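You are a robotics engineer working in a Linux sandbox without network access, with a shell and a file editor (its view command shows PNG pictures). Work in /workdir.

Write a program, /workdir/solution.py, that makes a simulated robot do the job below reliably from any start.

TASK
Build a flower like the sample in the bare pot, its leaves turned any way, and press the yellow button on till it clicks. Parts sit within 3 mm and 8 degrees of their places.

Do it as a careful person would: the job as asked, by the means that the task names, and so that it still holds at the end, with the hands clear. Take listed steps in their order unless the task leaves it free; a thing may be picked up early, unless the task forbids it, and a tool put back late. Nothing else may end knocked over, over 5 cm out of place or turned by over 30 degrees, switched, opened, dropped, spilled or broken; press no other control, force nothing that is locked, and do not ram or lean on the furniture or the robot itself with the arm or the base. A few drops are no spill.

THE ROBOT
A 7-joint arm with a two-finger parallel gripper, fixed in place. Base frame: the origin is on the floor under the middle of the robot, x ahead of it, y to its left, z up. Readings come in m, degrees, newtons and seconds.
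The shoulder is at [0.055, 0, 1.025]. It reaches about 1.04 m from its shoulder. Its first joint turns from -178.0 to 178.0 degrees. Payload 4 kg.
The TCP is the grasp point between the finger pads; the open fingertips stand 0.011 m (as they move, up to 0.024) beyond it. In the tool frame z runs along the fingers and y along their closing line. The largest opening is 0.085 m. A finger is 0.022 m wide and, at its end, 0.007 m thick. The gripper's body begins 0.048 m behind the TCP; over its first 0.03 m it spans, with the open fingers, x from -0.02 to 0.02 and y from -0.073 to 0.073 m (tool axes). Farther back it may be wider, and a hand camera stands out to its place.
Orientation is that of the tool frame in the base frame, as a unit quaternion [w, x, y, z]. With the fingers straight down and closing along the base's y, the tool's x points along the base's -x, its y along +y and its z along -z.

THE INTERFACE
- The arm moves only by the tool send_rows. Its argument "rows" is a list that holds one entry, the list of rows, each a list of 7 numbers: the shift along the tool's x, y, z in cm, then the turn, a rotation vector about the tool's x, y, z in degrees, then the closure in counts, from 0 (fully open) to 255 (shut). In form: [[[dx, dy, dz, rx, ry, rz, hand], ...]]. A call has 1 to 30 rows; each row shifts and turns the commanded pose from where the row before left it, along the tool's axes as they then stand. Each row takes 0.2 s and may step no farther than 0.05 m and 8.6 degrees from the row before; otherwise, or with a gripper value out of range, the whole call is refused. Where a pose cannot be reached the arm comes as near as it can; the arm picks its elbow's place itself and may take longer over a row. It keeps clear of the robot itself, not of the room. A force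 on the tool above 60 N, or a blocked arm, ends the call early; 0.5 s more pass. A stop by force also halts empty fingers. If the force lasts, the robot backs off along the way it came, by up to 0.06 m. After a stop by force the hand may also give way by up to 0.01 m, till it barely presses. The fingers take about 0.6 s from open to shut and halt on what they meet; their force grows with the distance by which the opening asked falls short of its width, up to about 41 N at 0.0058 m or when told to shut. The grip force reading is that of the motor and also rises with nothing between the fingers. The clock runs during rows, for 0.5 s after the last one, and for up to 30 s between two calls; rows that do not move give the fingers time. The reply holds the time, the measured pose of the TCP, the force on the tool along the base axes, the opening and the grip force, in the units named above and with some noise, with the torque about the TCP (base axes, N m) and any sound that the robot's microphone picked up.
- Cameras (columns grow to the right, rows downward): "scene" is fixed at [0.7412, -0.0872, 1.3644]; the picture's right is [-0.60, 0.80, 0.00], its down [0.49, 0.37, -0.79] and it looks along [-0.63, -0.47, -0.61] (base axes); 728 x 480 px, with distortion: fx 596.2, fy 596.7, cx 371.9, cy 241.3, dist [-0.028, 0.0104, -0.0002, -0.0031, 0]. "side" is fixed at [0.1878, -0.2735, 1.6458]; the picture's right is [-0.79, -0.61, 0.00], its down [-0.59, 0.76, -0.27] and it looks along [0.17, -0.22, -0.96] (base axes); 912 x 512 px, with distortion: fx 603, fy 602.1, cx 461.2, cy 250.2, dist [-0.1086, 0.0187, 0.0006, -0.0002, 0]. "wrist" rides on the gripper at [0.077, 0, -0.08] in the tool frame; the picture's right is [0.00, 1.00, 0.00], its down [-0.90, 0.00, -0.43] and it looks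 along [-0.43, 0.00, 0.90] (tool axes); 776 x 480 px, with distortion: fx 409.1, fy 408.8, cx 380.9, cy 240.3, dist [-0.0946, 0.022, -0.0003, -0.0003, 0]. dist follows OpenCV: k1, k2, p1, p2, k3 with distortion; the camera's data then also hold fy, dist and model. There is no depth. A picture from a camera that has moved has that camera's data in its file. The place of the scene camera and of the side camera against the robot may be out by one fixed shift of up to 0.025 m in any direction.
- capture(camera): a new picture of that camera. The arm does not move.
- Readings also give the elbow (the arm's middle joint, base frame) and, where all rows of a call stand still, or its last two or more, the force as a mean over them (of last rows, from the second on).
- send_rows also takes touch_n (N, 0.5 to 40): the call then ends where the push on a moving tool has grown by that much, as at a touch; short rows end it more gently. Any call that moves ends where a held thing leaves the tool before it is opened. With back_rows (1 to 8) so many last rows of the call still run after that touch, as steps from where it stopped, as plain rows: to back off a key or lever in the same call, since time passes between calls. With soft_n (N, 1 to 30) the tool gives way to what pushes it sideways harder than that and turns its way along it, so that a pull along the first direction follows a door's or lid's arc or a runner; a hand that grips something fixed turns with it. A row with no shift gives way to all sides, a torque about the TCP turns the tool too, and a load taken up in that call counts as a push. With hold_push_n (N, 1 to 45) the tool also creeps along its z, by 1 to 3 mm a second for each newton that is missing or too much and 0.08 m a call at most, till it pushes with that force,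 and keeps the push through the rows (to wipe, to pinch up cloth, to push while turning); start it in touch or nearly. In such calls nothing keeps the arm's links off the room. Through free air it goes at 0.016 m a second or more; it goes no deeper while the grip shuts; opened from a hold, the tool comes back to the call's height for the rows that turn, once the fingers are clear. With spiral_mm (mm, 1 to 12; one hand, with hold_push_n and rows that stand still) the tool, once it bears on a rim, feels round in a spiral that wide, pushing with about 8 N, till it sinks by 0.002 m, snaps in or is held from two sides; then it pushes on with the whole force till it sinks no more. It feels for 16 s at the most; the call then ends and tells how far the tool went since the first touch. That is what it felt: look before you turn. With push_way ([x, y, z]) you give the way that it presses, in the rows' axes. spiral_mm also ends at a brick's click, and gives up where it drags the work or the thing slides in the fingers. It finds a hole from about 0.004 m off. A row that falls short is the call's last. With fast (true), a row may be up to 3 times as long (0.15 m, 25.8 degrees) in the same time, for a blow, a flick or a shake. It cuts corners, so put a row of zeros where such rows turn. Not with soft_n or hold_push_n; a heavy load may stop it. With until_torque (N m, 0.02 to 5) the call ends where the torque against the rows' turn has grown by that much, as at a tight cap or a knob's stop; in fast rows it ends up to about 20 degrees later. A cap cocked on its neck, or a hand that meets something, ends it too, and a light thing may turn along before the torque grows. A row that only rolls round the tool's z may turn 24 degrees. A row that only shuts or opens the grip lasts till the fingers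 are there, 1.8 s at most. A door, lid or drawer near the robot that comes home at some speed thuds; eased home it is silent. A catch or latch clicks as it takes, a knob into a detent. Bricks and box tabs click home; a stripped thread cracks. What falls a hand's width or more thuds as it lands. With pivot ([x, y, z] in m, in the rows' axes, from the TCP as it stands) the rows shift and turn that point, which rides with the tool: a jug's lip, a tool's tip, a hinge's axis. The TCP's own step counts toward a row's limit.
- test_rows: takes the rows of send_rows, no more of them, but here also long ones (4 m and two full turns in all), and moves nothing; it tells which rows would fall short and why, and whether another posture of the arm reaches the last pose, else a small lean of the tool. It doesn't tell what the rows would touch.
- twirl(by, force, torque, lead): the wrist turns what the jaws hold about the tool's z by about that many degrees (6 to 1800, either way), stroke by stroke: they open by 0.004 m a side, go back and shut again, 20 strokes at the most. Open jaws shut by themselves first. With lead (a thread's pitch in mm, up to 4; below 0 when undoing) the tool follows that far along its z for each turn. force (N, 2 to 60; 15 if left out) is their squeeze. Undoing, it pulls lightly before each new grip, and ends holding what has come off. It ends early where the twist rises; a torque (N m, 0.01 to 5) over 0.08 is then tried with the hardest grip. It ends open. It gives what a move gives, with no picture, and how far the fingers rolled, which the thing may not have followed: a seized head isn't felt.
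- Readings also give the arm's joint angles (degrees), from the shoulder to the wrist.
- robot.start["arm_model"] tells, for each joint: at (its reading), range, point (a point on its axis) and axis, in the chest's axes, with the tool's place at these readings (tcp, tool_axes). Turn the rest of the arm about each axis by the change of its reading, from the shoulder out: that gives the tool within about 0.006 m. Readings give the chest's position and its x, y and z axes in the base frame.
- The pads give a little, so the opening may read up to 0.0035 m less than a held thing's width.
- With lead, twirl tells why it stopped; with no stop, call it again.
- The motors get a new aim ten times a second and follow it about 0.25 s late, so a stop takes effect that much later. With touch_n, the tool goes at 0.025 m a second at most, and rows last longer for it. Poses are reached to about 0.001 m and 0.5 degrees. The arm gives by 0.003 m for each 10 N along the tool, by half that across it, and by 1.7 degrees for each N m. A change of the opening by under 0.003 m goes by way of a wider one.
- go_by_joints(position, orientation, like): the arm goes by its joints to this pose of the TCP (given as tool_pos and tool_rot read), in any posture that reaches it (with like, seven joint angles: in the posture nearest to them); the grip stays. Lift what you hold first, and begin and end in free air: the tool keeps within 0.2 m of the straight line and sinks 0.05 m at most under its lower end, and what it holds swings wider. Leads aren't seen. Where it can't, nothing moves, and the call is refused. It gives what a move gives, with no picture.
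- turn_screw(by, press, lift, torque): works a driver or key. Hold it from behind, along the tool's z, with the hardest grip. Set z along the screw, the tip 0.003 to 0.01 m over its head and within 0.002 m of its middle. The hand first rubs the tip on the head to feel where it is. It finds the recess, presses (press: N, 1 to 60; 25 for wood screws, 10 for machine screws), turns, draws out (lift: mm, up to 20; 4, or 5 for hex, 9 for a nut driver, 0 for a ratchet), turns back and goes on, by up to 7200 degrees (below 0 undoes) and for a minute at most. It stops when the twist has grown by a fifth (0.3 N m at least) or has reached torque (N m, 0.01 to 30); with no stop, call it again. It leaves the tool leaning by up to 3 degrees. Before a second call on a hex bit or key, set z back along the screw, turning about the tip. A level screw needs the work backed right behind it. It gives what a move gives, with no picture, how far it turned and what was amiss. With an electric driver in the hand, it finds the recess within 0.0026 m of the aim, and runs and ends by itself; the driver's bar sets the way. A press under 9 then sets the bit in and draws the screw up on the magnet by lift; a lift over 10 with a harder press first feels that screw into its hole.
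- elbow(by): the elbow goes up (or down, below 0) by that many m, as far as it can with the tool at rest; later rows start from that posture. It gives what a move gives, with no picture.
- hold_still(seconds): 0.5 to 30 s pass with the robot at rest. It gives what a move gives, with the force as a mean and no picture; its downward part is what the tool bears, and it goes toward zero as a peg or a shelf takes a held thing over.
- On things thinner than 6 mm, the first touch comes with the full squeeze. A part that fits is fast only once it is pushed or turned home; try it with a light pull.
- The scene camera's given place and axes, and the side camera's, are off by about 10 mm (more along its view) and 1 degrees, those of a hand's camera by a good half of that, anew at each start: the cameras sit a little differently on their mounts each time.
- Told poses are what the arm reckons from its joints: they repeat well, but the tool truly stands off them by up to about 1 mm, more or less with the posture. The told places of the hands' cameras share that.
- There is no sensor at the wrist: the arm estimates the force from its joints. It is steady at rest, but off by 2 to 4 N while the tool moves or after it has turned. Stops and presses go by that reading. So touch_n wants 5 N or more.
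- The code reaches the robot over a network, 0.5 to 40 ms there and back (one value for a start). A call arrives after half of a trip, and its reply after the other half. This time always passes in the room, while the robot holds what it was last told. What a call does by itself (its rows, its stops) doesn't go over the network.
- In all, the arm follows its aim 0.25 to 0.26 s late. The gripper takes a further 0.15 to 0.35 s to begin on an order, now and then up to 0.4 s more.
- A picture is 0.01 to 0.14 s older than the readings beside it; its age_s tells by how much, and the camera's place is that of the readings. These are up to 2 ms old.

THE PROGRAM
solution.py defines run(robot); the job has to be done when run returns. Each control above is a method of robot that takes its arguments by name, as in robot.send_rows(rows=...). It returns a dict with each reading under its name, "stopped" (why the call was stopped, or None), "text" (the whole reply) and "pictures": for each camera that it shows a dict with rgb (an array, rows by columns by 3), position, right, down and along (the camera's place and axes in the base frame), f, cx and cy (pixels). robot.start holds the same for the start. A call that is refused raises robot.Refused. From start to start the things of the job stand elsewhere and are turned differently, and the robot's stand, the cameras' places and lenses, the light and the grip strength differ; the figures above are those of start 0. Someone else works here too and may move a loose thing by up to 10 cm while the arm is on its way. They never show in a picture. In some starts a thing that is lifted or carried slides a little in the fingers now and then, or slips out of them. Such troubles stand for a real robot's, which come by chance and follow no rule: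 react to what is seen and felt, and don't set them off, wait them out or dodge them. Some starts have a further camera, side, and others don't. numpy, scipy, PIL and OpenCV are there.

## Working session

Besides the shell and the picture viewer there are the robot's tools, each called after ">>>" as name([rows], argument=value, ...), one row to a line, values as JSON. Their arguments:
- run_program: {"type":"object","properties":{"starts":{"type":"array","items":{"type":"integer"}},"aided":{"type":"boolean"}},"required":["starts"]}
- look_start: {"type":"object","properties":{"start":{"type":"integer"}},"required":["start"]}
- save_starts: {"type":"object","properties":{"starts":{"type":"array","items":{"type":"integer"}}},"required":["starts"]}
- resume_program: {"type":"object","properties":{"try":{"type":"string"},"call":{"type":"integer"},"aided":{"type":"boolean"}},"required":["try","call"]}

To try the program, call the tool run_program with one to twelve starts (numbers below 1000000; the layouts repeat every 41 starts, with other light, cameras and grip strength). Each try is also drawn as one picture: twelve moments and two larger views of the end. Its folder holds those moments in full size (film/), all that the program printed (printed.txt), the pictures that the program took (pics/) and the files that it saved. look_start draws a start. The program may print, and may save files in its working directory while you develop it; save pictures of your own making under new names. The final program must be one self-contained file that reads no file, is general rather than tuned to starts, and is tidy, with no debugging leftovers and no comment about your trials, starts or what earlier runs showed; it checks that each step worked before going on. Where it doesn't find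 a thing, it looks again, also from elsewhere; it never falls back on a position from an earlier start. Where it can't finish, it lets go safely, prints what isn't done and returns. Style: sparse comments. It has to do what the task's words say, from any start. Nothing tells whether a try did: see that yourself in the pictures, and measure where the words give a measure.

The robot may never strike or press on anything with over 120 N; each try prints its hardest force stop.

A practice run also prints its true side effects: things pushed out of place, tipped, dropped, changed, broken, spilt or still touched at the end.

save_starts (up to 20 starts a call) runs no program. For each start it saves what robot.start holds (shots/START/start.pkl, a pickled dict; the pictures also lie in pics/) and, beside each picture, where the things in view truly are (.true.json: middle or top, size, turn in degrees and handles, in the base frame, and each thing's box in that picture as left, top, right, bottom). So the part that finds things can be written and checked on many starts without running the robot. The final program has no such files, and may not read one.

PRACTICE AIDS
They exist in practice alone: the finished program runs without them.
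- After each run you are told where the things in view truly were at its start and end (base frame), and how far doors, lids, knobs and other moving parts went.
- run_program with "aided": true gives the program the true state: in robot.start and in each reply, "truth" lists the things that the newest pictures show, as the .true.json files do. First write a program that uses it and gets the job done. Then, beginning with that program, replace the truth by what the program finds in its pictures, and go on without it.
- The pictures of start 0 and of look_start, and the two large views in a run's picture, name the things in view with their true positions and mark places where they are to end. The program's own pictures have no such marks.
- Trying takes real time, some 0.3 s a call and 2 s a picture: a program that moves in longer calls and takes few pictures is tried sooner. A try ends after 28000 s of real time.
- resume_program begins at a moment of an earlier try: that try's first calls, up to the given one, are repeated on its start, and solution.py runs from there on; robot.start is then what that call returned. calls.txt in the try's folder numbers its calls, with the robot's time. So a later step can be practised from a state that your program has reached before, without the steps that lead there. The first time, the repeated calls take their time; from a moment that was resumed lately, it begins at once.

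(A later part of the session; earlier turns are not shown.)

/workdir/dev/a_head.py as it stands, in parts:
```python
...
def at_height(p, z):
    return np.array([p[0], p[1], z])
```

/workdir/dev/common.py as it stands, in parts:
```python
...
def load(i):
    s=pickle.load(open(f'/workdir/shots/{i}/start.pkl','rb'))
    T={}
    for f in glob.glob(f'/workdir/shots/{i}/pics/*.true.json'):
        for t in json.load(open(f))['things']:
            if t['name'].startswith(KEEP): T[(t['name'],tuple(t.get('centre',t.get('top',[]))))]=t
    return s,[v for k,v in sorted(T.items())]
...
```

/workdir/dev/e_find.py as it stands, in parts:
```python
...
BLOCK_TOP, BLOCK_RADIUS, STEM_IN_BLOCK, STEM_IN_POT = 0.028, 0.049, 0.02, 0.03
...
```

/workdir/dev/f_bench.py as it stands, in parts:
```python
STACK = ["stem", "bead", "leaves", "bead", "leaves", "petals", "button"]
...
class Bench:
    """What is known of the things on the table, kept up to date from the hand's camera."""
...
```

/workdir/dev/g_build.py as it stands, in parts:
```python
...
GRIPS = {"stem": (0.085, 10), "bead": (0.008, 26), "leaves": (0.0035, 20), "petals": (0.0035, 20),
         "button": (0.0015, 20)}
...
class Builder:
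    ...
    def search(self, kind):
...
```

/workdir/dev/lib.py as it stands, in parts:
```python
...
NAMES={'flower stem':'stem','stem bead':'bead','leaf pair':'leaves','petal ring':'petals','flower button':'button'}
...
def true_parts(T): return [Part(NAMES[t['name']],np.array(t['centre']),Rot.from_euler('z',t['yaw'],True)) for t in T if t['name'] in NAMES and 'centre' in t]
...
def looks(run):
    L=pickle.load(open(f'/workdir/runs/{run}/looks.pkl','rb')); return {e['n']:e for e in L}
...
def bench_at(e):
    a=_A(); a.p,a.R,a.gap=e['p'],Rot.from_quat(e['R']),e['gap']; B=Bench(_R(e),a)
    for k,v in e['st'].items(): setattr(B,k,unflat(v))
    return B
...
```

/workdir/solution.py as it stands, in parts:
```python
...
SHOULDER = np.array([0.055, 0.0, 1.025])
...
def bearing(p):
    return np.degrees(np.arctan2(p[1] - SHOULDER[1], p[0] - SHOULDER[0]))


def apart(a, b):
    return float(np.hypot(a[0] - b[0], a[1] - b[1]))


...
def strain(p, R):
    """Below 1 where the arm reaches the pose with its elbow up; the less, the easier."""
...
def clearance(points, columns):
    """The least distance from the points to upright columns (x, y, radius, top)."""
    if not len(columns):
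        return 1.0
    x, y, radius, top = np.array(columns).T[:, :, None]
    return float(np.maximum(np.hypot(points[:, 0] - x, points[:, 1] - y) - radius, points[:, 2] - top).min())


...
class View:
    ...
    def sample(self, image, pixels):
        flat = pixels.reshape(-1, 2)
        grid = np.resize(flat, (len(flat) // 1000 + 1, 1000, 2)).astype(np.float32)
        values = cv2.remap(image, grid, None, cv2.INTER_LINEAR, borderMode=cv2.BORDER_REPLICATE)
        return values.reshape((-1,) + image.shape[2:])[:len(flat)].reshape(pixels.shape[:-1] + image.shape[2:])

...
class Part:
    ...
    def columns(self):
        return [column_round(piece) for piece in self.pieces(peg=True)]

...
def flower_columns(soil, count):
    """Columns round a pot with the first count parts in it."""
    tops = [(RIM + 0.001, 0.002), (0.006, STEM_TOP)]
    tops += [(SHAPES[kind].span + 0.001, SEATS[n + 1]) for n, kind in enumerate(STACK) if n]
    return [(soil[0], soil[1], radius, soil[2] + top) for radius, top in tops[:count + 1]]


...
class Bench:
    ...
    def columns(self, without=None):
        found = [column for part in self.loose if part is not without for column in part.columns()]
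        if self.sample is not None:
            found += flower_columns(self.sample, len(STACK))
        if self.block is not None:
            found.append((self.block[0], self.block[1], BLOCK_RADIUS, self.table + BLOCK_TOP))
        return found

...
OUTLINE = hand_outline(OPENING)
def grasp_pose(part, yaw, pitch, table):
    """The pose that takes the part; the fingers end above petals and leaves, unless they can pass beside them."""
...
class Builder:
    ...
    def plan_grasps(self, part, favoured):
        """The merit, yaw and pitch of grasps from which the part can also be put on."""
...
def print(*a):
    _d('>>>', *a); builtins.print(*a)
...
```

>>> run_program(starts=[127,129], aided=true)

```text
start 127: the program ran to its end; ended at 253 s after 196 calls; force stops 0; side effects: none; picture: runs/031_start127/film.png
truly, at the start (base frame, m): flower pot middle [0.251, -0.589, 0.788], turned -134.0 degrees; flower stem middle [0.421, -0.502, 0.833], turned -143.0 degrees; stem bead middle [0.317, -0.64, 0.773], turned -165.0 degrees; leaf pair middle [0.306, -0.385, 0.766], turned 37.0 degrees; stem bead middle [0.105, -0.567, 0.773], turned -39.0 degrees; leaf pair middle [0.21, -0.491, 0.766], turned 70.0 degrees; petal ring middle [0.041, -0.733, 0.766], turned -41.0 degrees; flower button middle [0.342, -0.478, 0.769], turned 34.0 degrees
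truly, at the end (base frame, m): flower pot middle [0.251, -0.589, 0.788], turned -134.0 degrees; flower stem middle [0.25, -0.589, 0.851], turned -160.0 degrees; stem bead middle [0.317, -0.64, 0.773], turned -165.0 degrees; leaf pair middle [0.306, -0.385, 0.766], turned 37.0 degrees; stem bead middle [0.25, -0.589, 0.829], turned -58.0 degrees; leaf pair middle [0.25, -0.59, 0.848], turned 108.0 degrees; petal ring middle [0.041, -0.733, 0.766], turned -41.0 degrees; flower button middle [0.342, -0.478, 0.769], turned 34.0 degrees; water pot middle [0.655, -0.537, 0.8], turned 135.0 degrees; clay heart middle [0.55, -0.643, 0.774], turned 135.0 degrees; raw sienna bottle flip lid middle [0.669, -0.703, 0.789], turned to 0.0 degrees (shut 0.0, open 150.0); paint cap middle [0.66, -0.71, 0.789], turned -49.0 degrees; grape middle [0.781, -0.563, 0.814], turned 135.0 degrees; stone taupe bottle flip lid middle [0.662, -0.806, 0.872], turned to -0.0 degrees (shut 0.0, open 150.0); grape middle [0.781, -0.538, 0.818], turned 135.0 degrees; grape middle [0.766, -0.531, 0.807], turned 135.0 degrees
truly, parts that move: right table drawer slides from 0 (shut) to 330 (open) mm: 0 at the start, 0 to 0 on the way, 0 at the end; silver bottle flip lid turns from 0 (shut) to 150 (open) degrees: -0 at the start, -0 to -0 on the way, -0 at the end; stone taupe bottle flip lid turns from 0 (shut) to 150 (open) degrees: -0 at the start, -0 to -0 on the way, -0 at the end; raw sienna bottle flip lid turns from 0 (shut) to 150 (open) degrees: 0 at the start, 0 to 0 on the way, 0 at the end; snow white bottle flip lid turns from 0 (shut) to 150 (open) degrees: -0 at the start, -0 to -0 on the way, -0 at the end
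Stopped: no bead was found where the hand can take it. Not put on: bead, leaves, petals, button.

start 129: the program ran to its end; ended at 272 s after 201 calls; force stops 0; side effects: none; picture: runs/031_start129/film.png
truly, at the start (base frame, m): flower pot middle [0.49, -0.384, 0.788], turned -83.0 degrees; flower stem middle [0.504, -0.19, 0.833], turned -81.0 degrees; stem bead middle [0.502, -0.468, 0.773], turned 9.0 degrees; leaf pair middle [0.442, -0.092, 0.766], turned 18.0 degrees; stem bead middle [0.364, -0.466, 0.773], turned -175.0 degrees; leaf pair middle [0.348, -0.356, 0.766], turned -175.0 degrees; petal ring middle [0.375, -0.614, 0.766], turned -26.0 degrees; flower button middle [0.373, -0.178, 0.769], turned 114.0 degrees
truly, at the end (base frame, m): flower pot middle [0.49, -0.384, 0.788], turned -83.0 degrees; flower stem middle [0.489, -0.387, 0.851], turned -92.0 degrees; stem bead middle [0.502, -0.468, 0.773], turned 9.0 degrees; leaf pair middle [0.442, -0.092, 0.766], turned 18.0 degrees; stem bead middle [0.49, -0.385, 0.829], turned -175.0 degrees; leaf pair middle [0.489, -0.386, 0.848], turned 139.0 degrees; petal ring middle [0.375, -0.614, 0.766], turned -26.0 degrees; flower button middle [0.373, -0.178, 0.769], turned 114.0 degrees; silver bottle flip lid middle [0.821, -0.33, 0.872], turned to -0.0 degrees (shut 0.0, open 150.0); paint cap middle [0.821, -0.33, 0.861], turned 180.0 degrees; ivory bottle flip lid middle [0.897, -0.338, 0.872], turned to -0.0 degrees (shut 0.0, open 150.0); stone taupe bottle flip lid middle [0.888, -0.252, 0.872], turned to -0.0 degrees (shut 0.0, open 150.0); paint cap middle [0.898, -0.338, 0.861], turned 180.0 degrees; paint cap middle [0.888, -0.252, 0.861], turned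 180.0 degrees; silver paint bottle middle [0.821, -0.33, 0.819], turned 180.0 degrees; ivory paint bottle middle [0.898, -0.338, 0.819], turned 180.0 degrees
truly, parts that move: right table drawer slides from 0 (shut) to 330 (open) mm: 0 at the start, 0 to 0 on the way, 0 at the end; silver bottle flip lid turns from 0 (shut) to 150 (open) degrees: -0 at the start, -0 to -0 on the way, -0 at the end; raw sienna bottle flip lid turns from 0 (shut) to 150 (open) degrees: 0 at the start, 0 to 0 on the way, 0 at the end; ivory bottle flip lid turns from 0 (shut) to 150 (open) degrees: -0 at the start, -0 to -0 on the way, -0 at the end; stone taupe bottle flip lid turns from 0 (shut) to 150 (open) degrees: -0 at the start, -0 to -0 on the way, -0 at the end; snow white bottle flip lid turns from 0 (shut) to 150 (open) degrees: -0 at the start, -0 to -0 on the way, -0 at the end
Stopped: no bead was found where the hand can take it. Not put on: bead, leaves, petals, button.
```

```bash
cd /workdir; cp dev/final_028.py solution.py; grep -v "held\|lower\|hover" runs/031_start127/dbg.txt | cut -c1-220; echo; grep -v "held\|lower\|hover" runs/031_start129/dbg.txt | cut -c1-220
cat > dev/t_fail.py <<'E'
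exec(open('/workdir/dev/lib.py').read())
for run in ('031_start127','031_start129'):
    L=looks(run); ns=sorted(L)
    e=[L[n] for n in ns if L[n]['st']['built']==3][0]
    b=Builder.__new__(Builder); b.bench=B=bench_at(e)
    print(run,e['n'],'pot',B.pot.round(3),'sample',B.sample.round(3),'block',B.block.round(3),[(q.kind,q.p.round(3).tolist(),round(q.score,2)) for q in B.loose])
    for q in B.loose:
        if q.kind=='bead':
            print(' bead',q.p.round(3),'from pot',round(apart(q.p,B.pot),3),'from sample',round(apart(q.p,B.sample),3),'r',round(apart(q.p,SHOULDER),3))
            for built in (1,3):
                B.built=built; print('  built',built,[tuple(np.round(x,4)) for x in b.plan_grasps(q,26)])
            cols=B.columns(q)+flower_columns(B.pot,3)
            for pitch in (0,10,20,26,32,38):
                r=[(round(1e3*clearance((lambda p,R:p+R.apply(OUTLINE))(*grasp_pose(q,bearing(q.p)+t,pitch,B.table)),cols)),round(strain(*grasp_pose(q,bearing(q.p)+t,pitch,B.table)),2),t) for t in range(-180,180,10)]
                print('   pitch',pitch,sorted(r,reverse=True)[:6])
E
python dev/t_fail.py
```

```text
   [1] elbow [-115.3, 12.9, 0.2, 91.7, -0.1, 75.5, -64.4]
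   [4] elbow [-93.1, 18.6, -29.4, 91.3, 14.1, 48.1, -10.8]
   [9] elbow [-94.1, 51.4, -20.6, 43.7, -5.9, 90.2, 118.9]
   [22] elbow [-82.2, 53.0, 28.6, 39.9, -42.1, 100.9, -83.4]
  misfit 0.53 9
[24] cal [-2.0, -3.1, 1.3] [-0.37  0.49  0.25] [251.3, -589.6, 816.0] err [0.3, -0.6, -0.0] tilt 0
   [25] elbow [-55.0, 49.4, 5.2, 45.1, 17.8, 90.5, -123.8]
[27] survey [('stem', 0.93), ('bead', 0.91), ('leaves', 1.08), ('leaves', 0.96), ('button', 0.99), ('petals', 0.94), ('bead', 0.82)] [ 0.18349791 -0.710152    0.81600986]
   [28] elbow [-94.4, 13.9, -29.5, 96.7, 11.9, 46.5, -9.7]
  [30] confirm stem 1.02 at [421.8, -502.2, 833.0] moved 0.2  err [0.8, -0.2, -0.0] tilt 0
   [31] elbow [-65.5, 40.4, -22.3, 65.8, 16.5, 66.5, -10.0]
  [34] confirm stem 1.02 at [422.0, -502.1, 833.0] moved 0.3  err [1.0, -0.1, -0.0] tilt 0
[34] == stem grasp [-54.  10.   0.] r 0.62 J [-65.3, 41.7, -21.7, 68.6, 16.8, 62.8, -10.5]
  [36] shut 0.0099 39.7
  [42] mouth ([0.0, 0.0, 0.0], 'err [0.3, -0.9, 0.0] tilt 0')
   [46] send_rows stopped in row 9: the force on the tool changed by None [0.2508, -0.5908, 0.8958] [0.0, 0.5, 1.2] 0.0099
   [47] send_rows stopped in row 2: the force on the tool changed by None [0.2511, -0.5912, 0.8958] [0.1, 0.3, 0.4] 0.0099
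  [51] score_next stem 1.03
  [53] confirm bead 0.91 at [105.7, -567.5, 773.0] moved 0.3  err [0.7, -0.5, 0.0] tilt 0
   [54] elbow [-112.5, 28.1, -26.3, 93.4, -4.8, 39.8, 39.4]
  [57] confirm bead 0.91 at [105.8, -567.2, 773.0] moved 0.3  err [0.8, -0.2, 0.0] tilt 0
[57] == bead grasp [-55.  26.   0.] r 0.57 J [-110.5, 41.1, -24.0, 103.1, -3.2, 18.0, 42.8]
  [59] shut 0.0219 39.9
   [62] elbow [-101.3, 25.3, -9.7, 93.5, -17.7, 42.0, 49.6]
  [66] mouth ([-0.6, 0.1, 100.0], 'err [0.3, -0.9, 0.0] tilt 0')
  [75] score_next bead 0.70
  [77] confirm leaves 1.03 at [211.2, -491.9, 766.5] moved 0.4  err [1.2, -0.9, 0.5] tilt 0
   [78] elbow [-48.0, 22.7, 23.3, 97.4, 5.6, 46.7, -44.3]
  [81] confirm leaves None
   [83] elbow [-46.4, 22.9, 25.4, 97.5, 4.4, 46.5, -43.7]
  [85] confirm leaves None
  [87] confirm leaves 0.99 at [120.7, -499.2, 766.6] moved 0.2  err [0.7, -0.2, 0.6] tilt 0
  [90] confirm leaves 0.91 at [120.6, -499.4, 766.8] moved 0.2  err [0.6, -0.4, 0.8] tilt 0
[90] == leaves grasp [-85.  10.   0.] r 0.50 J [-83.6, 36.1, -1.1, 104.2, 2.5, 29.7, -5.2]
  [92] shut 0.0207 39.7
  [98] mouth ([-0.6, 0.4, 100.0], 'err [0.3, -0.9, 0.0] tilt 0')
  [107] score_next leaves 0.85
   [124] elbow [-74.4, 41.0, -16.9, 63.0, 5.2, 40.2, 1.9]
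   [127] elbow [-71.7, 39.6, -21.9, 77.0, -32.6, 40.5, 43.5]
   [144] elbow [-62.2, 49.8, -5.0, 57.7, -38.1, 36.3, 39.1]
   [171] elbow [-45.2, 48.4, 19.2, 37.5, 10.1, 93.0, -118.9]
   [180] elbow [-52.9, 58.0, 25.8, 29.4, 15.9, 96.3, -126.2]
>>> Stopped: no bead was found where the hand can take it. Not put on: bead, leaves, petals, button.
cpu 57 calls 196

   [1] elbow [-70.5, 5.3, 1.5, 89.3, -0.2, 85.2, -108.0]
   [9] elbow [-62.3, 43.6, -10.3, 58.2, -14.5, 84.2, 125.8]
   [14] elbow [-21.6, 17.4, 25.7, 105.9, -15.8, 34.1, 14.8]
   [17] elbow [7.1, 15.5, 31.6, 107.5, -0.1, 35.4, -19.1]
   [20] elbow [-19.9, 16.7, 29.4, 89.6, -13.4, 51.3, 11.7]
   [23] elbow [-44.2, 15.5, 26.5, 106.9, -28.7, 40.0, 46.6]
   [26] elbow [-54.1, 45.2, 17.8, 54.8, -31.9, 92.2, -81.1]
  misfit 0.78 9
[28] cal [8.6, -4.5, -4.0] [-0.29 -0.63 -0.76] [491.7, -386.0, 815.4] err [1.7, -2.0, -0.6] tilt 0
   [29] elbow [-13.4, 43.8, 26.9, 59.8, 3.3, 82.5, -117.6]
[31] survey [('bead', 0.92), ('bead', 0.96), ('leaves', 1.06), ('stem', 0.99), ('button', 1.06), ('petals', 0.98), ('leaves', 0.98)] [ 0.51224479 -0.5577729   0.81542181]
  [33] confirm stem 1.01 at [505.8, -191.4, 832.4] moved 1.9  err [1.8, -1.4, -0.6] tilt 0
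  [36] confirm stem 0.99 at [505.4, -191.2, 832.4] moved 0.4  err [1.4, -1.2, -0.6] tilt 0
[36] == stem grasp [-23.  10.   0.] r 0.49 J [-26.5, 23.2, -4.0, 98.4, 1.7, 48.7, -0.9]
  [38] shut 0.01 30.1
  [44] mouth False
  [51] mouth False
  [58] mouth ([0.0, 0.0, 0.0], 'err [1.6, -2.0, -0.6] tilt 0')
   [62] send_rows stopped in row 9: the force on the tool changed by None [0.4935, -0.3874, 0.8961] [0.3, -1.1, 1.0] 0.0096
   [63] send_rows stopped in row 2: the force on the tool changed by None [0.4934, -0.3872, 0.8961] [1.1, -0.9, -0.1] 0.0096
  [67] score_next stem 1.01
  [69] confirm bead 0.93 at [365.0, -468.3, 772.4] moved 0.5  err [1.0, -2.3, -0.6] tilt 0
  [72] confirm bead 0.89 at [364.2, -468.5, 772.5] moved 0.8  err [0.2, -2.5, -0.5] tilt 0
[72] == bead grasp [-26.  26.   0.] r 0.56 J [-77.4, 38.7, -16.4, 105.3, -19.5, 18.1, 57.3]
  [74] shut 0.0211 29.5
  [80] mouth ([-1.1, 0.0, 100.0], 'err [1.6, -2.0, -0.6] tilt 0')
  [89] score_next bead 0.66
  [91] confirm leaves 1.04 at [349.1, -358.2, 765.9] moved 0.8  err [1.1, -2.2, -0.1] tilt 0
  [94] confirm leaves 0.92 at [348.8, -358.5, 766.2] moved 0.4  err [0.8, -2.5, 0.2] tilt 0
[94] == leaves grasp [ 4. 20.  0.] r 0.46 J [-79.5, 36.9, -22.5, 112.2, -11.4, 25.3, 76.4]
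  [96] shut 0.0207 30.2
  [102] mouth ([-1.3, -1.4, 100.0], 'err [1.6, -2.0, -0.6] tilt 0')
  [111] score_next leaves 0.86
   [130] elbow [-44.6, 33.4, -10.7, 86.8, -48.0, 41.0, 57.0]
   [145] elbow [-44.6, 44.6, -12.7, 69.6, -35.7, 29.4, 41.7]
   [150] elbow [-64.2, 51.0, -22.1, 45.8, -20.2, 89.2, 132.7]
   [171] elbow [-53.0, 60.3, -7.3, 38.4, -44.9, 73.8, 147.8]
   [175] elbow [-23.0, 50.8, 25.6, 32.4, 3.9, 100.8, -115.4]
   [182] elbow [-25.1, 42.8, 18.3, 54.9, 15.7, 102.6, -128.2]
   [197] elbow [-37.7, 60.0, 15.9, 39.3, 37.6, 71.2, -145.0]
>>> Stopped: no bead was found where the hand can take it. Not put on: bead, leaves, petals, button.
cpu 63 calls 201
031_start127 109 pot [ 0.251 -0.59   0.816] sample [ 0.184 -0.71   0.816] block [ 0.422 -0.502  0.833] [('bead', [0.318, -0.64, 0.773], 0.78), ('button', [0.342, -0.478, 0.769], 1.09), ('petals', [0.04, -0.734, 0.766], 0.91), ('leaves', [0.306, -0.385, 0.767], 0.95)]
 bead [ 0.318 -0.64   0.773] from pot 0.083 from sample 0.151 r 0.692
  built 1 []
  built 3 []
   pitch 0 [(16, np.float64(0.76), 30), (15, np.float64(0.76), 40), (14, np.float64(0.76), 20), (11, np.float64(0.76), 50), (10, np.float64(0.76), 10), (5, np.float64(0.76), 60)]
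   pitch 10 [(9, np.float64(1.04), -120), (8, np.float64(1.29), -180), (1, np.float64(1.29), -170), (1, np.float64(0.96), -110), (0, np.float64(0.3), 30), (-1, np.float64(1.29), 170)]
   pitch 20 [(11, np.float64(1.7), -150), (11, np.float64(1.34), -120), (10, np.float64(1.82), -180), (10, np.float64(1.6), -140), (9, np.float64(1.77), -160), (7, np.float64(1.81), -170)]
   pitch 26 [(20, np.float64(1.98), -150), (19, np.float64(2.07), -160), (19, np.float64(1.86), -140), (16, np.float64(1.71), -130), (15, np.float64(2.12), -170), (11, np.float64(2.14), -180)]
   pitch 32 [(21, np.float64(2.25), -150), (20, np.float64(2.36), -160), (20, np.float64(2.11), -140), (17, np.float64(1.93), -130), (16, np.float64(2.42), -170), (12, np.float64(1.72), -120)]
   pitch 38 [(22, np.float64(2.51), -150), (21, np.float64(2.63), -160), (21, np.float64(2.35), -140), (18, np.float64(2.15), -130), (17, np.float64(2.7), -170), (13, np.float64(1.91), -120)]
031_start129 113 pot [ 0.492 -0.386  0.815] sample [ 0.512 -0.558  0.815] block [ 0.507 -0.19   0.832] [('bead', [0.504, -0.47, 0.772], 0.89), ('petals', [0.375, -0.617, 0.766], 0.97), ('leaves', [0.443, -0.093, 0.766], 0.98), ('button', [0.374, -0.178, 0.768], 1.03)]
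 bead [ 0.504 -0.47   0.772] from pot 0.085 from sample 0.088 r 0.65
  built 1 []
  built 3 []
   pitch 0 [(-8, np.float64(1.13), -170), (-8, np.float64(0.34), 10), (-9, np.float64(0.67), 100), (-10, np.float64(0.53), -80), (-12, np.float64(1.2), -180), (-14, np.float64(0.34), 0)]
   pitch 10 [(-10, np.float64(0.72), 100), (-10, np.float64(0.0), 0), (-13, np.float64(0.6), -80), (-14, np.float64(1.2), -180), (-14, np.float64(1.14), -170), (-14, np.float64(0.53), -70)]
   pitch 20 [(-3, np.float64(0.5), -50), (-4, np.float64(0.43), -40), (-4, np.float64(0.34), -30), (-4, np.float64(0.25), -20), (-5, np.float64(0.56), -60), (-6, np.float64(0.32), -10)]
   pitch 26 [(-8, np.float64(0.61), -20), (-8, np.float64(0.58), -50), (-8, np.float64(0.52), -40), (-8, np.float64(0.45), -30), (-11, np.float64(0.63), -60), (-12, np.float64(0.82), -10)]
   pitch 32 [(-17, np.float64(1.19), -10), (-17, np.float64(0.69), -60), (-18, np.float64(0.85), -20), (-18, np.float64(0.67), -50), (-18, np.float64(0.64), -40), (-18, np.float64(0.62), -30)]
   pitch 38 [(-21, np.float64(1.74), -130), (-21, np.float64(1.5), -120), (-21, np.float64(0.76), 50), (-22, np.float64(0.98), -10), (-22, np.float64(0.76), -60), (-24, np.float64(1.23), 110)]
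```

View /workdir/runs/031_start127/film.png

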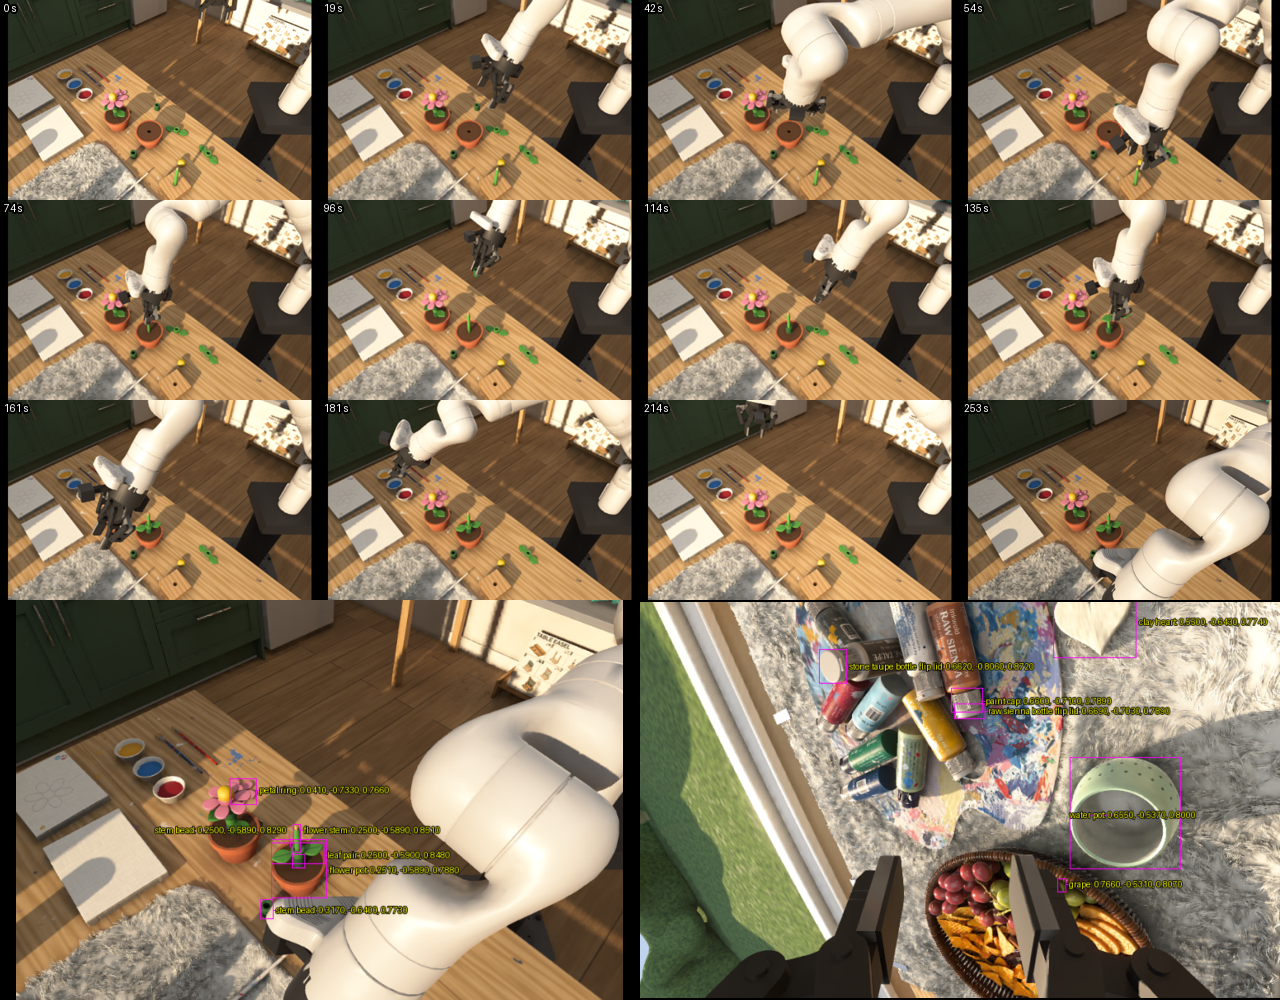

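```bash
cd /workdir; ls -d runs/*_start4 runs/*_start6 runs/*_start45 runs/*_start47 2>/dev/null; for r in runs/*_start4 runs/*_start6; do echo $r; [ -f $r/dbg.txt ] && grep "==\|survey\|>>>\|cal " $r/dbg.txt | cut -c1-200; done; ls shots | wc -l; python - <<'E'
import json
for s in (4,6):
    seen={}
    import glob
    for f in glob.glob(f'/workdir/shots/{s}/pics/*.true.json'):
        T=json.load(open(f))
        T=T if isinstance(T,list) else T.get('things',T)
        for t in T:
            if any(k in t['name'] for k in ('flower','bead','leaf','petal','sample','block')): seen[(t['name'],tuple(t.get('centre',t.get('top',[]))))]=t.get('yaw')
    for k,v in seen.items(): print(s,k,v)
E
cat dev/t_design.py
```

```text
runs/007_start6
runs/008_start6
runs/009_start6
runs/010_start6
runs/016_start4
runs/016_start4
[15] cal [-0.3, -7.2, -3.6] [-0.31 -0.35 -0.08] [249.3, -589.8, 815.8] err [-1.7, -0.8, -0.2] tilt 0
[17] survey [('petals', 0.95), ('stem', 0.98), ('bead', 0.91), ('leaves', 1.02), ('leaves', 0.94), ('button', 1.05), ('bead', 0.74)] [ 0.18177704 -0.70912187  0.81581146]
[21] == stem grasp [-54.  10.   0.] r 0.62
[41] == bead grasp [-65.  20.   0.] r 0.57
[61] == leaves grasp [-111.   20.   -0.] r 0.51
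[81] == bead grasp [-38.  10.   0.] r 0.69
[101] == leaves grasp [-143.   10.   -0.] r 0.46
[121] == petals grasp [-91.  20.   0.] r 0.73
[141] == button grasp [-9. 10.  0.] r 0.56
>>> The flower is built and the button clicked.
runs/007_start6
runs/008_start6
runs/009_start6
runs/010_start6
41
4 ('flower pot', (0.251, -0.589, 0.788)) -134.0
4 ('flower stem', (0.421, -0.502, 0.833)) -143.0
4 ('stem bead', (0.317, -0.64, 0.773)) -165.0
4 ('leaf pair', (0.306, -0.385, 0.766)) 37.0
4 ('stem bead', (0.105, -0.567, 0.773)) -39.0
4 ('leaf pair', (0.21, -0.491, 0.766)) 70.0
4 ('petal ring', (0.041, -0.733, 0.766)) -41.0
4 ('flower button', (0.342, -0.478, 0.769)) 34.0
6 ('flower pot', (0.49, -0.385, 0.788)) -83.0
6 ('flower stem', (0.504, -0.19, 0.833)) -81.0
6 ('stem bead', (0.502, -0.468, 0.773)) 9.0
6 ('leaf pair', (0.442, -0.092, 0.766)) 18.0
6 ('stem bead', (0.364, -0.467, 0.773)) -175.0
6 ('leaf pair', (0.348, -0.357, 0.766)) -175.0
6 ('petal ring', (0.375, -0.614, 0.766)) -26.0
6 ('flower button', (0.373, -0.178, 0.769)) 114.0
6 ('drying block', (0.504, -0.19, 0.774)) -81.0
6 ('clay flower', (0.749, -0.319, 0.789)) 180.0
exec(open('/workdir/dev/lib.py').read())
AX=np.array([[0,1,0],[-.9,0,-.436],[-.436,0,.9]]); rng=np.random.default_rng(0)
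def views(D):
    out=[]
    for tw,o,l,dist,right,up in D:
        lean=o*heading(0)+l*heading(90); R=Rot.from_rotvec(np.cross(lean,UP),degrees=True)*orient(tw)
        s=unit(SIGHT+right*AX[0]-up*AX[1]); p=-R.apply(dist*s+EYE); out.append((p,R,(tw,o,l)))
    return out
def trial(V,post):
    # linear solve of the rough stage
    J=[];W=[];b=[]; G={}; sc=rng.normal()*.012; A=rng.normal(size=(3,3))*.002
    for p,R,g in V:
        if g not in G: G[g]=rng.normal(size=3)*post,rng.normal(size=3)*post/.5
        ax=R.apply(AX); s=ax@(-(p+R.apply(EYE))); u=unit(s)
        e=ax@(G[g][0]+A@p+np.cross(G[g][1],-p))+rng.normal(size=3)*.0001+u*rng.normal()*.0006+s*sc
        j=np.c_[-np.eye(3),np.cross(np.eye(3),s).T*-1,ax,-s]; P=np.eye(3)-np.outer(u,u)
        J+= [P@j/.0002,[u@j/.0006]]; b+=[P@e/.0002,[u@e/.0006]]
    J.append(np.diag([1/.006]*3+[100]*3+[0]*3+[50])); b.append(np.r_[rng.normal(size=6),0,0,0,0])
    x=np.linalg.lstsq(np.vstack(J),np.concatenate(b),rcond=None)[0]
    f=AX@(np.array([0,0,.02])-EYE); e=x[:3]+np.cross(x[3:6],f); u=unit(f)
    return np.r_[1e3*e[0],1e3*e@np.cross(u,[1,0,0]),1e3*e@u,np.degrees(x[3:6]),1e3*x[6:9]]
S=[s for s in STANCES]
designs={'now':[s+(.25,0,0) for s in S],
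 'spread6':[S[0]+(.25,0,0),S[1]+(.27,.55,0),S[2]+(.25,0,0),S[3]+(.27,-.55,0),S[4]+(.25,0,0),S[5]+(.27,0,.25)],
 'plus2':[s+(.25,0,0) for s in S]+[S[3]+(.28,.55,0),S[3]+(.28,-.55,0)],
 'plus3':[s+(.25,0,0) for s in S]+[S[3]+(.28,.55,0),S[3]+(.28,-.55,0),S[3]+(.36,0,.2)],
 'far':[s+(.25,0,0) for s in S]+[S[3]+(.36,0,0)],
 'plus3b':[s+(.25,0,0) for s in S]+[S[3]+(.28,.55,.15),S[3]+(.28,-.55,.15),S[3]+(.36,0,-.1)],
 'tri':[S[0]+(.25,0,0),S[2]+(.25,0,0),S[4]+(.25,0,0),S[1]+(.25,0,0),S[5]+(.25,0,0),S[3]+(.28,.55,.2),S[3]+(.28,-.55,.2),S[3]+(.22,0,-.15)],
}
np.set_printoptions(precision=2,suppress=True)
for k,D in designs.items():
    V=views(D); print(k.ljust(8),np.std([trial(V,.0003) for _ in range(400)],0))
```

View /workdir/runs/031_start129/film.png

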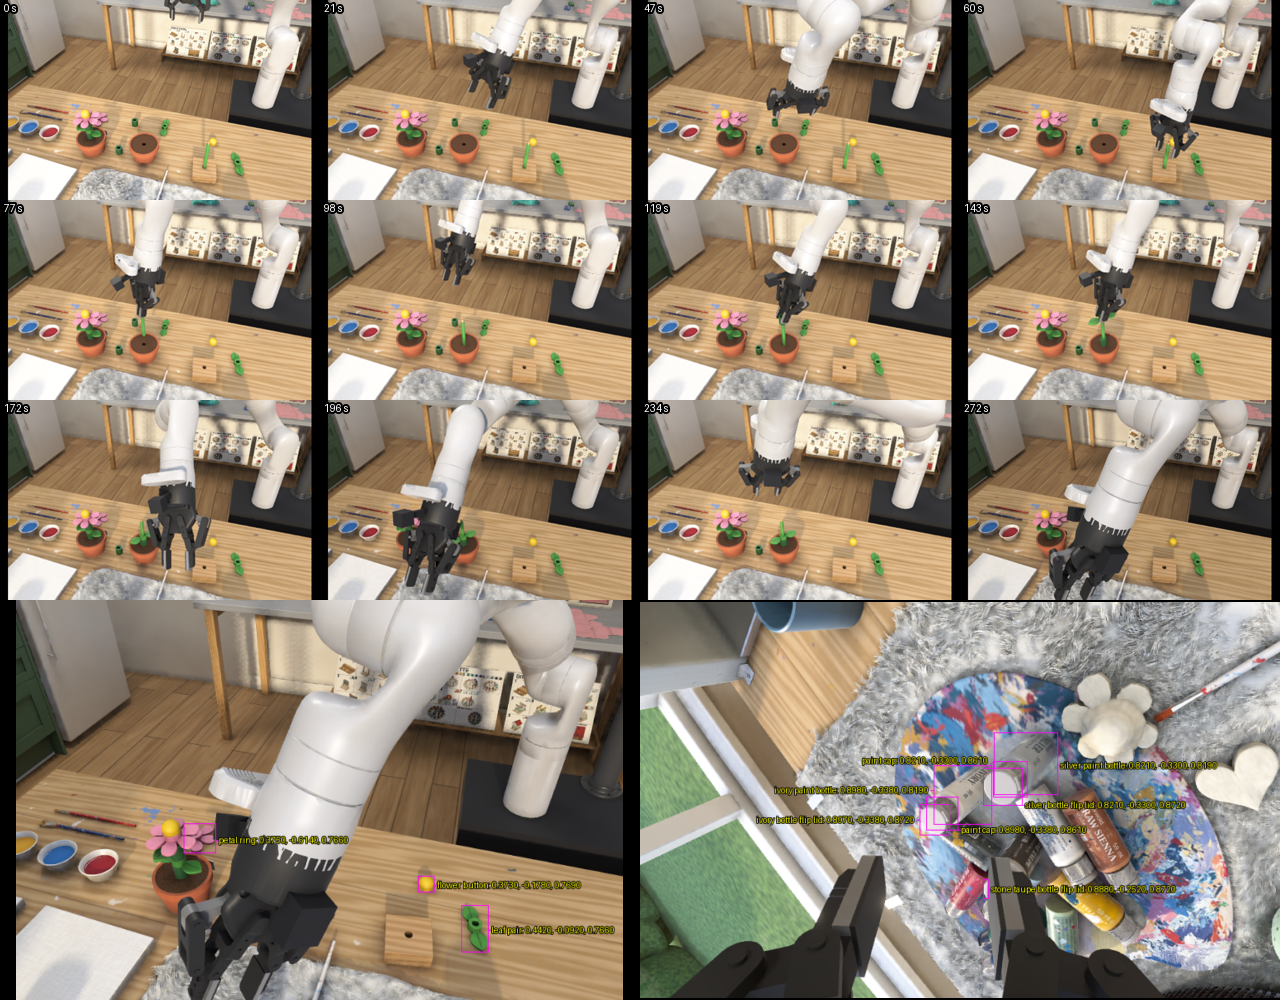

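```bash
cd /workdir; sed -n 1,40p dev/e_find.py; python - <<'E'
import glob,re,json,pickle,numpy as np
S={}
for f in sorted(glob.glob('/workdir/runs/*/dbg.txt')):
    k=int(re.search(r'start(\d+)',f).group(1))%41
    m=re.search(r'survey .*\] \[\s*([-\d.e]+)\s+([-\d.e]+)\s+([-\d.e]+)\s*\]',open(f).read())
    if m: S.setdefault(k,[]).append([float(x) for x in m.groups()])
print(sorted(S), [k for k in range(41) if k not in S])
pickle.dump({k:np.median(v,0) for k,v in S.items()},open('/workdir/dev/samples.pkl','wb'))
E
ls shots/6 shots/6/pics; head -c 700 shots/6/pics/000_scene.true.json
```

```text
SOIL, RIM, RIM_INSIDE = 0.056, 0.0465, 0.0415
BLOCK_TOP, BLOCK_RADIUS, STEM_IN_BLOCK, STEM_IN_POT = 0.028, 0.049, 0.02, 0.03
STEEP = np.cos(np.radians(55))


def patch(image, corner, size):
    shift = np.float32([[1, 0, -corner[0]], [0, 1, -corner[1]]])
    return cv2.warpAffine(image, shift, tuple(int(n) for n in size), flags=cv2.INTER_NEAREST)


def match(view, part, reach, needed=0.9):
    """Slides the part over its level, to where its colour fills its outline and is missing round it."""
    pixels = view.project(np.vstack(part.pieces()))
    band = int(0.004 * view.focus[0] / np.linalg.norm(part.p - view.eye)) + 2
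    corner = np.floor(pixels.min(0)) - band
    size = np.ceil(pixels.max(0)) + band + 1 - corner
    inside = np.zeros(size[::-1].astype(int), np.float32)
    view.draw(inside, part.pieces(), 1, corner)
    halo = cv2.dilate(inside, cv2.getStructuringElement(cv2.MORPH_ELLIPSE, (2 * band + 1,) * 2))
    halo -= cv2.dilate(inside, cv2.getStructuringElement(cv2.MORPH_CROSS, (3, 3)))
    if part.shape.bore:
        end = np.sign((view.eye - part.p) @ part.axis) * part.shape.height / 2
        view.draw(inside, [part.p + part.R.apply(circle(part.shape.bore, end))], 0, corner)
    free = patch(view.free, corner - reach, size + 2 * reach)
    colour = patch(view.colour[part.shape.colour], corner - reach, size + 2 * reach) * free
    seen = [cv2.matchTemplate(free, zone, cv2.TM_CCORR) for zone in (inside, halo)]
    filled = [cv2.matchTemplate(colour, zone, cv2.TM_CCORR) / (n + 1) for zone, n in zip((inside, halo), seen)]
    share = np.minimum(seen[0] / (inside.sum() + 1), seen[1] / (halo.sum() + 1))
    _, score, _, place = cv2.minMaxLoc((filled[0] - filled[1]) * ramp(share, needed - 0.15, needed))
    return replace(part, p=view.on_plane(view.project(part.p) + place - reach, part.p[2]), score=score)


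def resting(kind, table, tumbled=False):
    """The ways in which a part may rest on the table, as (height of its middle, turn, length hidden)."""
    shape = SHAPES[kind]
    yaws = range(0, 360 // shape.blades, 12) if shape.blades else [0]
    if kind == "stem":
        ways = [(table + BLOCK_TOP - STEM_IN_BLOCK + shape.height / 2, Rot.identity(), STEM_IN_BLOCK)]
[0, 1, 2, 3, 4, 5, 6, 7, 9, 10, 11, 12, 13, 14, 15, 16, 17, 18, 19, 20, 21, 22, 23, 24, 25, 26, 27, 28, 29, 30, 31, 32, 33, 34, 35, 36, 37, 38, 39, 40] [8]
shots/6:
pics
start.pkl

shots/6/pics:
000_scene.json
000_scene.png
000_scene.true.json
000_side.json
000_side.png
000_side.true.json
000_wrist.json
000_wrist.png
000_wrist.true.json
{"time_s": 0.0, "things": [{"name": "flower pot", "centre": [0.49, -0.385, 0.788], "size": [0.092, 0.088, 0.056], "yaw": -83.0, "tilt": 0, "foot_top_z": [0.76, 0.816], "box": [271, 308, 343, 385]}, {"name": "flower stem", "centre": [0.504, -0.19, 0.833], "size": [0.01, 0.01, 0.13], "yaw": -81.0, "tilt": 0, "foot_top_z": [0.768, 0.898], "box": [446, 337, 463, 396]}, {"name": "stem bead", "centre": [0.502, -0.468, 0.773], "size": [0.022, 0.021, 0.026], "yaw": 9.0, "tilt": 0, "foot_top_z": [0.76, 0.786], "box": [238, 338, 257, 362]}, {"name": "leaf pair", "centre": [0.442, -0.092, 0.766], "size": [0.09, 0.027, 0.013], "yaw": 18.0, "tilt": 0, "foot_top_z": [0.76, 0.773], "box": [515, 352, 545, 4
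```

```bash
cd /workdir; cat > dev/lay.py <<'E'
exec(open('/workdir/dev/lib.py').read())
import json
SAMPLES=pickle.load(open('/workdir/dev/samples.pkl','rb'))
def layout(k):
    T={}
    for f in glob.glob(f'/workdir/shots/{k}/pics/*.true.json'):
        for t in json.load(open(f))['things']:
            if 'centre' in t and (t['name'] in NAMES or t['name']=='flower pot'): T[(t['name'],tuple(np.round(t['centre'],2)))]=t
    T=list(T.values()); B=Bench(None,None); B.loose=true_parts(T)
    pots=[t for t in T if t['name']=='flower pot']
    if not pots or k not in SAMPLES: return None
    B.pot=B.hole=at_height(pots[0]['centre'],0.816); B.sample=at_height(SAMPLES[k],0.816)
    for q in B.loose:
        if q.kind=='stem': q.sunk=STEM_IN_BLOCK; B.block=q.p
    b=Builder.__new__(Builder); b.bench=B; b.doubts=[]; return b
E
cat > dev/t_lay.py <<'E'
exec(open('/workdir/dev/lay.py').read())
from multiprocessing import Pool
def one(k):
    b=layout(k)
    if b is None: return f'{k} -'
    B=b.bench; out=[f'{k:2d} n{len(B.loose)} pot r {apart(B.pot,SHOULDER):.2f} smp {apart(B.pot,B.sample):.3f}']
    for n,kind in enumerate(STACK):
        B.built=n
        plans=[(pl,q) for q in B.loose if q.kind==kind for pl in b.plan_grasps(q,GRIPS[kind][1])]
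        if not plans:
            q=[q for q in B.loose if q.kind==kind]
            out.append(f'{kind[:3]} NONE' if q else f'{kind[:3]} unseen'); 
            if q: B.loose.remove(q[0])
            continue
        pl,q=max(plans,key=lambda o:o[0][0]); p,R=grasp_pose(q,pl[1],pl[2],B.table)
        c=clearance(p+R.apply(OUTLINE),B.columns(q)+flower_columns(B.pot,n))
        out.append(f'{kind[:3]} {min(c*1e3,99):2.0f}mm x{len([1 for o in plans if o[1] is q])} d{1e3*min(apart(q.p,B.pot),apart(q.p,B.sample)):3.0f}'); B.loose.remove(q)
    return ' | '.join(out)
with Pool(os.cpu_count()) as P:
    for s in P.map(one,range(41)): print(s)
E
nproc; OMP_NUM_THREADS=1 python dev/t_lay.py
```

```text
2
 0 n7 pot r 0.64 smp 0.162 | ste 65mm x5 d211 | bea 25mm x6 d200 | lea 19mm x6 d131 | bea 28mm x6 d222 | lea 30mm x6 d200 | pet 64mm x4 d184 | but 30mm x6 d126
 1 n7 pot r 0.66 smp 0.126 | ste 65mm x5 d202 | bea 16mm x6 d181 | lea 20mm x6 d143 | bea  5mm x3 d 83 | lea 89mm x6 d242 | pet 28mm x3 d162 | but 29mm x6 d136
 2 n7 pot r 0.61 smp 0.136 | ste 65mm x6 d175 | bea 28mm x5 d234 | lea 22mm x4 d285 | bea 16mm x3 d119 | lea 41mm x6 d211 | pet 46mm x6 d181 | but 21mm x6 d129
 3 n7 pot r 0.71 smp 0.174 | ste 49mm x4 d129 | bea 31mm x5 d115 | lea 21mm x5 d200 | bea 67mm x5 d205 | lea 94mm x5 d305 | pet 45mm x5 d158 | but 37mm x5 d253
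 4 n7 pot r 0.62 smp 0.139 | ste 65mm x6 d191 | bea 42mm x6 d148 | lea 22mm x6 d106 | bea  0mm x1 d 83 | lea 29mm x6 d211 | pet 21mm x4 d144 | but 18mm x6 d144
 5 n7 pot r 0.46 smp 0.162 | ste 65mm x6 d186 | bea 20mm x6 d102 | lea 37mm x6 d179 | bea 12mm x6 d116 | lea 29mm x4 d128 | pet 30mm x6 d239 | but 86mm x6 d197
 6 n7 pot r 0.58 smp 0.174 | ste 65mm x6 d196 | bea 34mm x6 d150 | lea 63mm x6 d145 | bea NONE | lea 35mm x5 d297 | pet 28mm x5 d148 | but 43mm x4 d238
 7 n7 pot r 0.71 smp 0.132 | ste 65mm x4 d238 | bea 24mm x5 d134 | lea 17mm x5 d172 | bea 24mm x5 d234 | lea 38mm x5 d287 | pet 71mm x5 d239 | but 71mm x5 d182
8 -
 9 n7 pot r 0.50 smp 0.174 | ste 63mm x6 d149 | bea 26mm x6 d140 | lea 44mm x6 d277 | bea 41mm x3 d234 | lea 47mm x4 d154 | pet 22mm x6 d123 | but 91mm x6 d209
10 n7 pot r 0.38 smp 0.413 | ste 54mm x6 d114 | bea 37mm x6 d165 | lea 19mm x6 d219 | bea 12mm x6 d189 | lea 28mm x6 d103 | pet 35mm x3 d158 | but 38mm x6 d186
11 n7 pot r 0.59 smp 0.230 | ste 65mm x6 d211 | bea 39mm x6 d362 | lea 97mm x6 d411 | bea 31mm x4 d342 | lea 35mm x5 d257 | pet 22mm x6 d137 | but  2mm x2 d 98
12 n7 pot r 0.58 smp 0.165 | ste 65mm x6 d205 | bea 18mm x6 d128 | lea 36mm x6 d209 | bea 35mm x6 d156 | lea 24mm x6 d110 | pet 50mm x5 d171 | but 22mm x6 d133
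13 n7 pot r 0.35 smp 0.463 | ste 58mm x6 d136 | bea 36mm x5 d164 | lea 30mm x6 d243 | bea 26mm x6 d155 | lea 35mm x4 d149 | pet 21mm x6 d149 | but 99mm x6 d231
14 n7 pot r 0.49 smp 0.199 | ste 65mm x6 d207 | bea 49mm x6 d146 | lea 25mm x6 d266 | bea 12mm x3 d 87 | lea 24mm x6 d133 | pet 27mm x6 d133 | but 66mm x5 d193
15 n7 pot r 0.67 smp 0.134 | ste 65mm x5 d191 | bea 23mm x5 d227 | lea 17mm x6 d126 | bea 52mm x6 d208 | lea 90mm x6 d253 | pet 20mm x4 d140 | but 26mm x6 d124
16 n7 pot r 0.56 smp 0.164 | ste 65mm x6 d172 | bea 24mm x3 d 85 | lea 38mm x5 d156 | bea 15mm x6 d 96 | lea 42mm x4 d267 | pet 51mm x5 d174 | but 77mm x6 d188
17 n7 pot r 0.56 smp 0.158 | ste 65mm x6 d169 | bea 20mm x5 d135 | lea 17mm x4 d244 | bea 54mm x3 d251 | lea 84mm x2 d348 | pet 22mm x6 d137 | but 11mm x6 d111
18 n7 pot r 0.61 smp 0.200 | ste 56mm x6 d142 | bea 41mm x4 d171 | lea 43mm x6 d283 | bea 15mm x6 d132 | lea 23mm x6 d101 | pet 47mm x6 d178 | but 41mm x6 d151
19 n7 pot r 0.59 smp 0.186 | ste 40mm x6 d118 | bea 20mm x5 d215 | lea 21mm x5 d207 | bea 34mm x6 d144 | lea 28mm x6 d130 | pet  7mm x1 d122 | but 40mm x6 d145
20 n7 pot r 0.54 smp 0.135 | ste 65mm x6 d203 | bea 22mm x6 d 94 | lea 19mm x6 d186 | bea 27mm x6 d102 | lea 48mm x2 d276 | pet 71mm x4 d226 | but 77mm x6 d189
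21 n7 pot r 0.54 smp 0.188 | ste 62mm x6 d148 | bea 27mm x6 d110 | lea 26mm x5 d175 | bea 12mm x6 d116 | lea 21mm x6 d139 | pet 25mm x5 d145 | but 10mm x3 d 81
22 n7 pot r 0.60 smp 0.142 | ste 65mm x6 d190 | bea 22mm x6 d100 | lea 19mm x6 d133 | bea 26mm x4 d289 | lea 54mm x4 d269 | pet 67mm x6 d180 | but 25mm x5 d137
23 n7 pot r 0.67 smp 0.146 | ste 65mm x5 d330 | bea 23mm x5 d139 | lea 35mm x6 d167 | bea 24mm x5 d104 | lea 57mm x6 d233 | pet 18mm x3 d140 | but 37mm x6 d158
24 n7 pot r 0.58 smp 0.202 | ste 65mm x6 d175 | bea 39mm x6 d187 | lea 35mm x6 d158 | bea 21mm x5 d215 | lea 34mm x6 d157 | pet 56mm x3 d179 | but 63mm x5 d215
25 n7 pot r 0.62 smp 0.160 | ste 65mm x6 d204 | bea 22mm x6 d103 | lea 36mm x6 d169 | bea 17mm x6 d 80 | lea 19mm x5 d117 | pet 31mm x5 d143 | but 22mm x4 d 93
26 n7 pot r 0.69 smp 0.140 | ste 65mm x5 d210 | bea 52mm x5 d182 | lea 33mm x5 d354 | bea 25mm x4 d 93 | lea 35mm x4 d296 | pet 84mm x5 d203 | but 47mm x5 d225
27 n7 pot r 0.68 smp 0.120 | ste 65mm x5 d211 | bea 24mm x5 d201 | lea 25mm x5 d192 | bea 21mm x5 d266 | lea 47mm x5 d151 | pet 35mm x4 d155 | but 21mm x5 d116
28 n7 pot r 0.64 smp 0.149 | ste 65mm x5 d179 | bea 24mm x6 d127 | lea 18mm x6 d162 | bea 50mm x6 d129 | lea 60mm x6 d297 | pet 71mm x5 d187 | but 66mm x6 d174
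29 n7 pot r 0.67 smp 0.179 | ste 65mm x5 d183 | bea 20mm x6 d176 | lea 36mm x6 d161 | bea 19mm x6 d122 | lea 52mm x6 d313 | pet 45mm x6 d151 | but 28mm x6 d251
30 n7 pot r 0.53 smp 0.229 | ste 65mm x6 d182 | bea 22mm x6 d123 | lea 31mm x5 d166 | bea  8mm x5 d108 | lea 19mm x6 d110 | pet 26mm x4 d146 | but 21mm x6 d280
31 n7 pot r 0.59 smp 0.163 | ste 38mm x6 d112 | bea 25mm x6 d102 | lea 34mm x6 d155 | bea 26mm x4 d127 | lea 20mm x6 d198 | pet 65mm x6 d171 | but 96mm x4 d244
32 n7 pot r 0.53 smp 0.157 | ste 65mm x6 d182 | bea 56mm x6 d166 | lea 35mm x4 d201 | bea 21mm x6 d 96 | lea 23mm x3 d267 | pet 21mm x5 d149 | but 20mm x3 d 85
33 n7 pot r 0.65 smp 0.165 | ste 65mm x5 d251 | bea 23mm x6 d 92 | lea 24mm x6 d175 | bea 19mm x6 d160 | lea 52mm x6 d254 | pet 22mm x5 d144 | but 24mm x6 d164
34 n7 pot r 0.65 smp 0.112 | ste 65mm x5 d202 | bea 18mm x6 d114 | lea 61mm x6 d182 | bea 30mm x6 d108 | lea 15mm x5 d236 | pet 73mm x6 d195 | but 97mm x6 d214
35 n7 pot r 0.57 smp 0.138 | ste 65mm x6 d172 | bea 38mm x5 d246 | lea 42mm x5 d177 | bea 46mm x4 d252 | lea 21mm x6 d264 | pet 24mm x6 d126 | but 18mm x5 d 96
36 n7 pot r 0.68 smp 0.152 | ste 65mm x5 d187 | bea 40mm x5 d125 | lea 40mm x4 d296 | bea 37mm x5 d207 | lea 18mm x5 d184 | pet 40mm x5 d142 | but 12mm x4 d 91
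37 n7 pot r 0.62 smp 0.138 | ste 65mm x6 d252 | bea 27mm x6 d178 | lea 49mm x6 d139 | bea 18mm x4 d279 | lea 37mm x5 d266 | pet 37mm x5 d157 | but 46mm x6 d159
38 n7 pot r 0.63 smp 0.127 | ste 65mm x6 d180 | bea 22mm x6 d136 | lea 55mm x6 d185 | bea 12mm x6 d109 | lea 45mm x4 d284 | pet 42mm x4 d171 | but 23mm x5 d102
39 n7 pot r 0.65 smp 0.152 | ste 65mm x5 d176 | bea 29mm x6 d121 | lea 27mm x6 d211 | bea 53mm x6 d296 | lea 97mm x5 d259 | pet 32mm x6 d147 | but 77mm x6 d193
40 n7 pot r 0.57 smp 0.196 | ste 64mm x6 d151 | bea 37mm x6 d140 | lea 21mm x6 d205 | bea 19mm x6 d158 | lea 50mm x5 d178 | pet 27mm x5 d147 | but 18mm x6 d108
```

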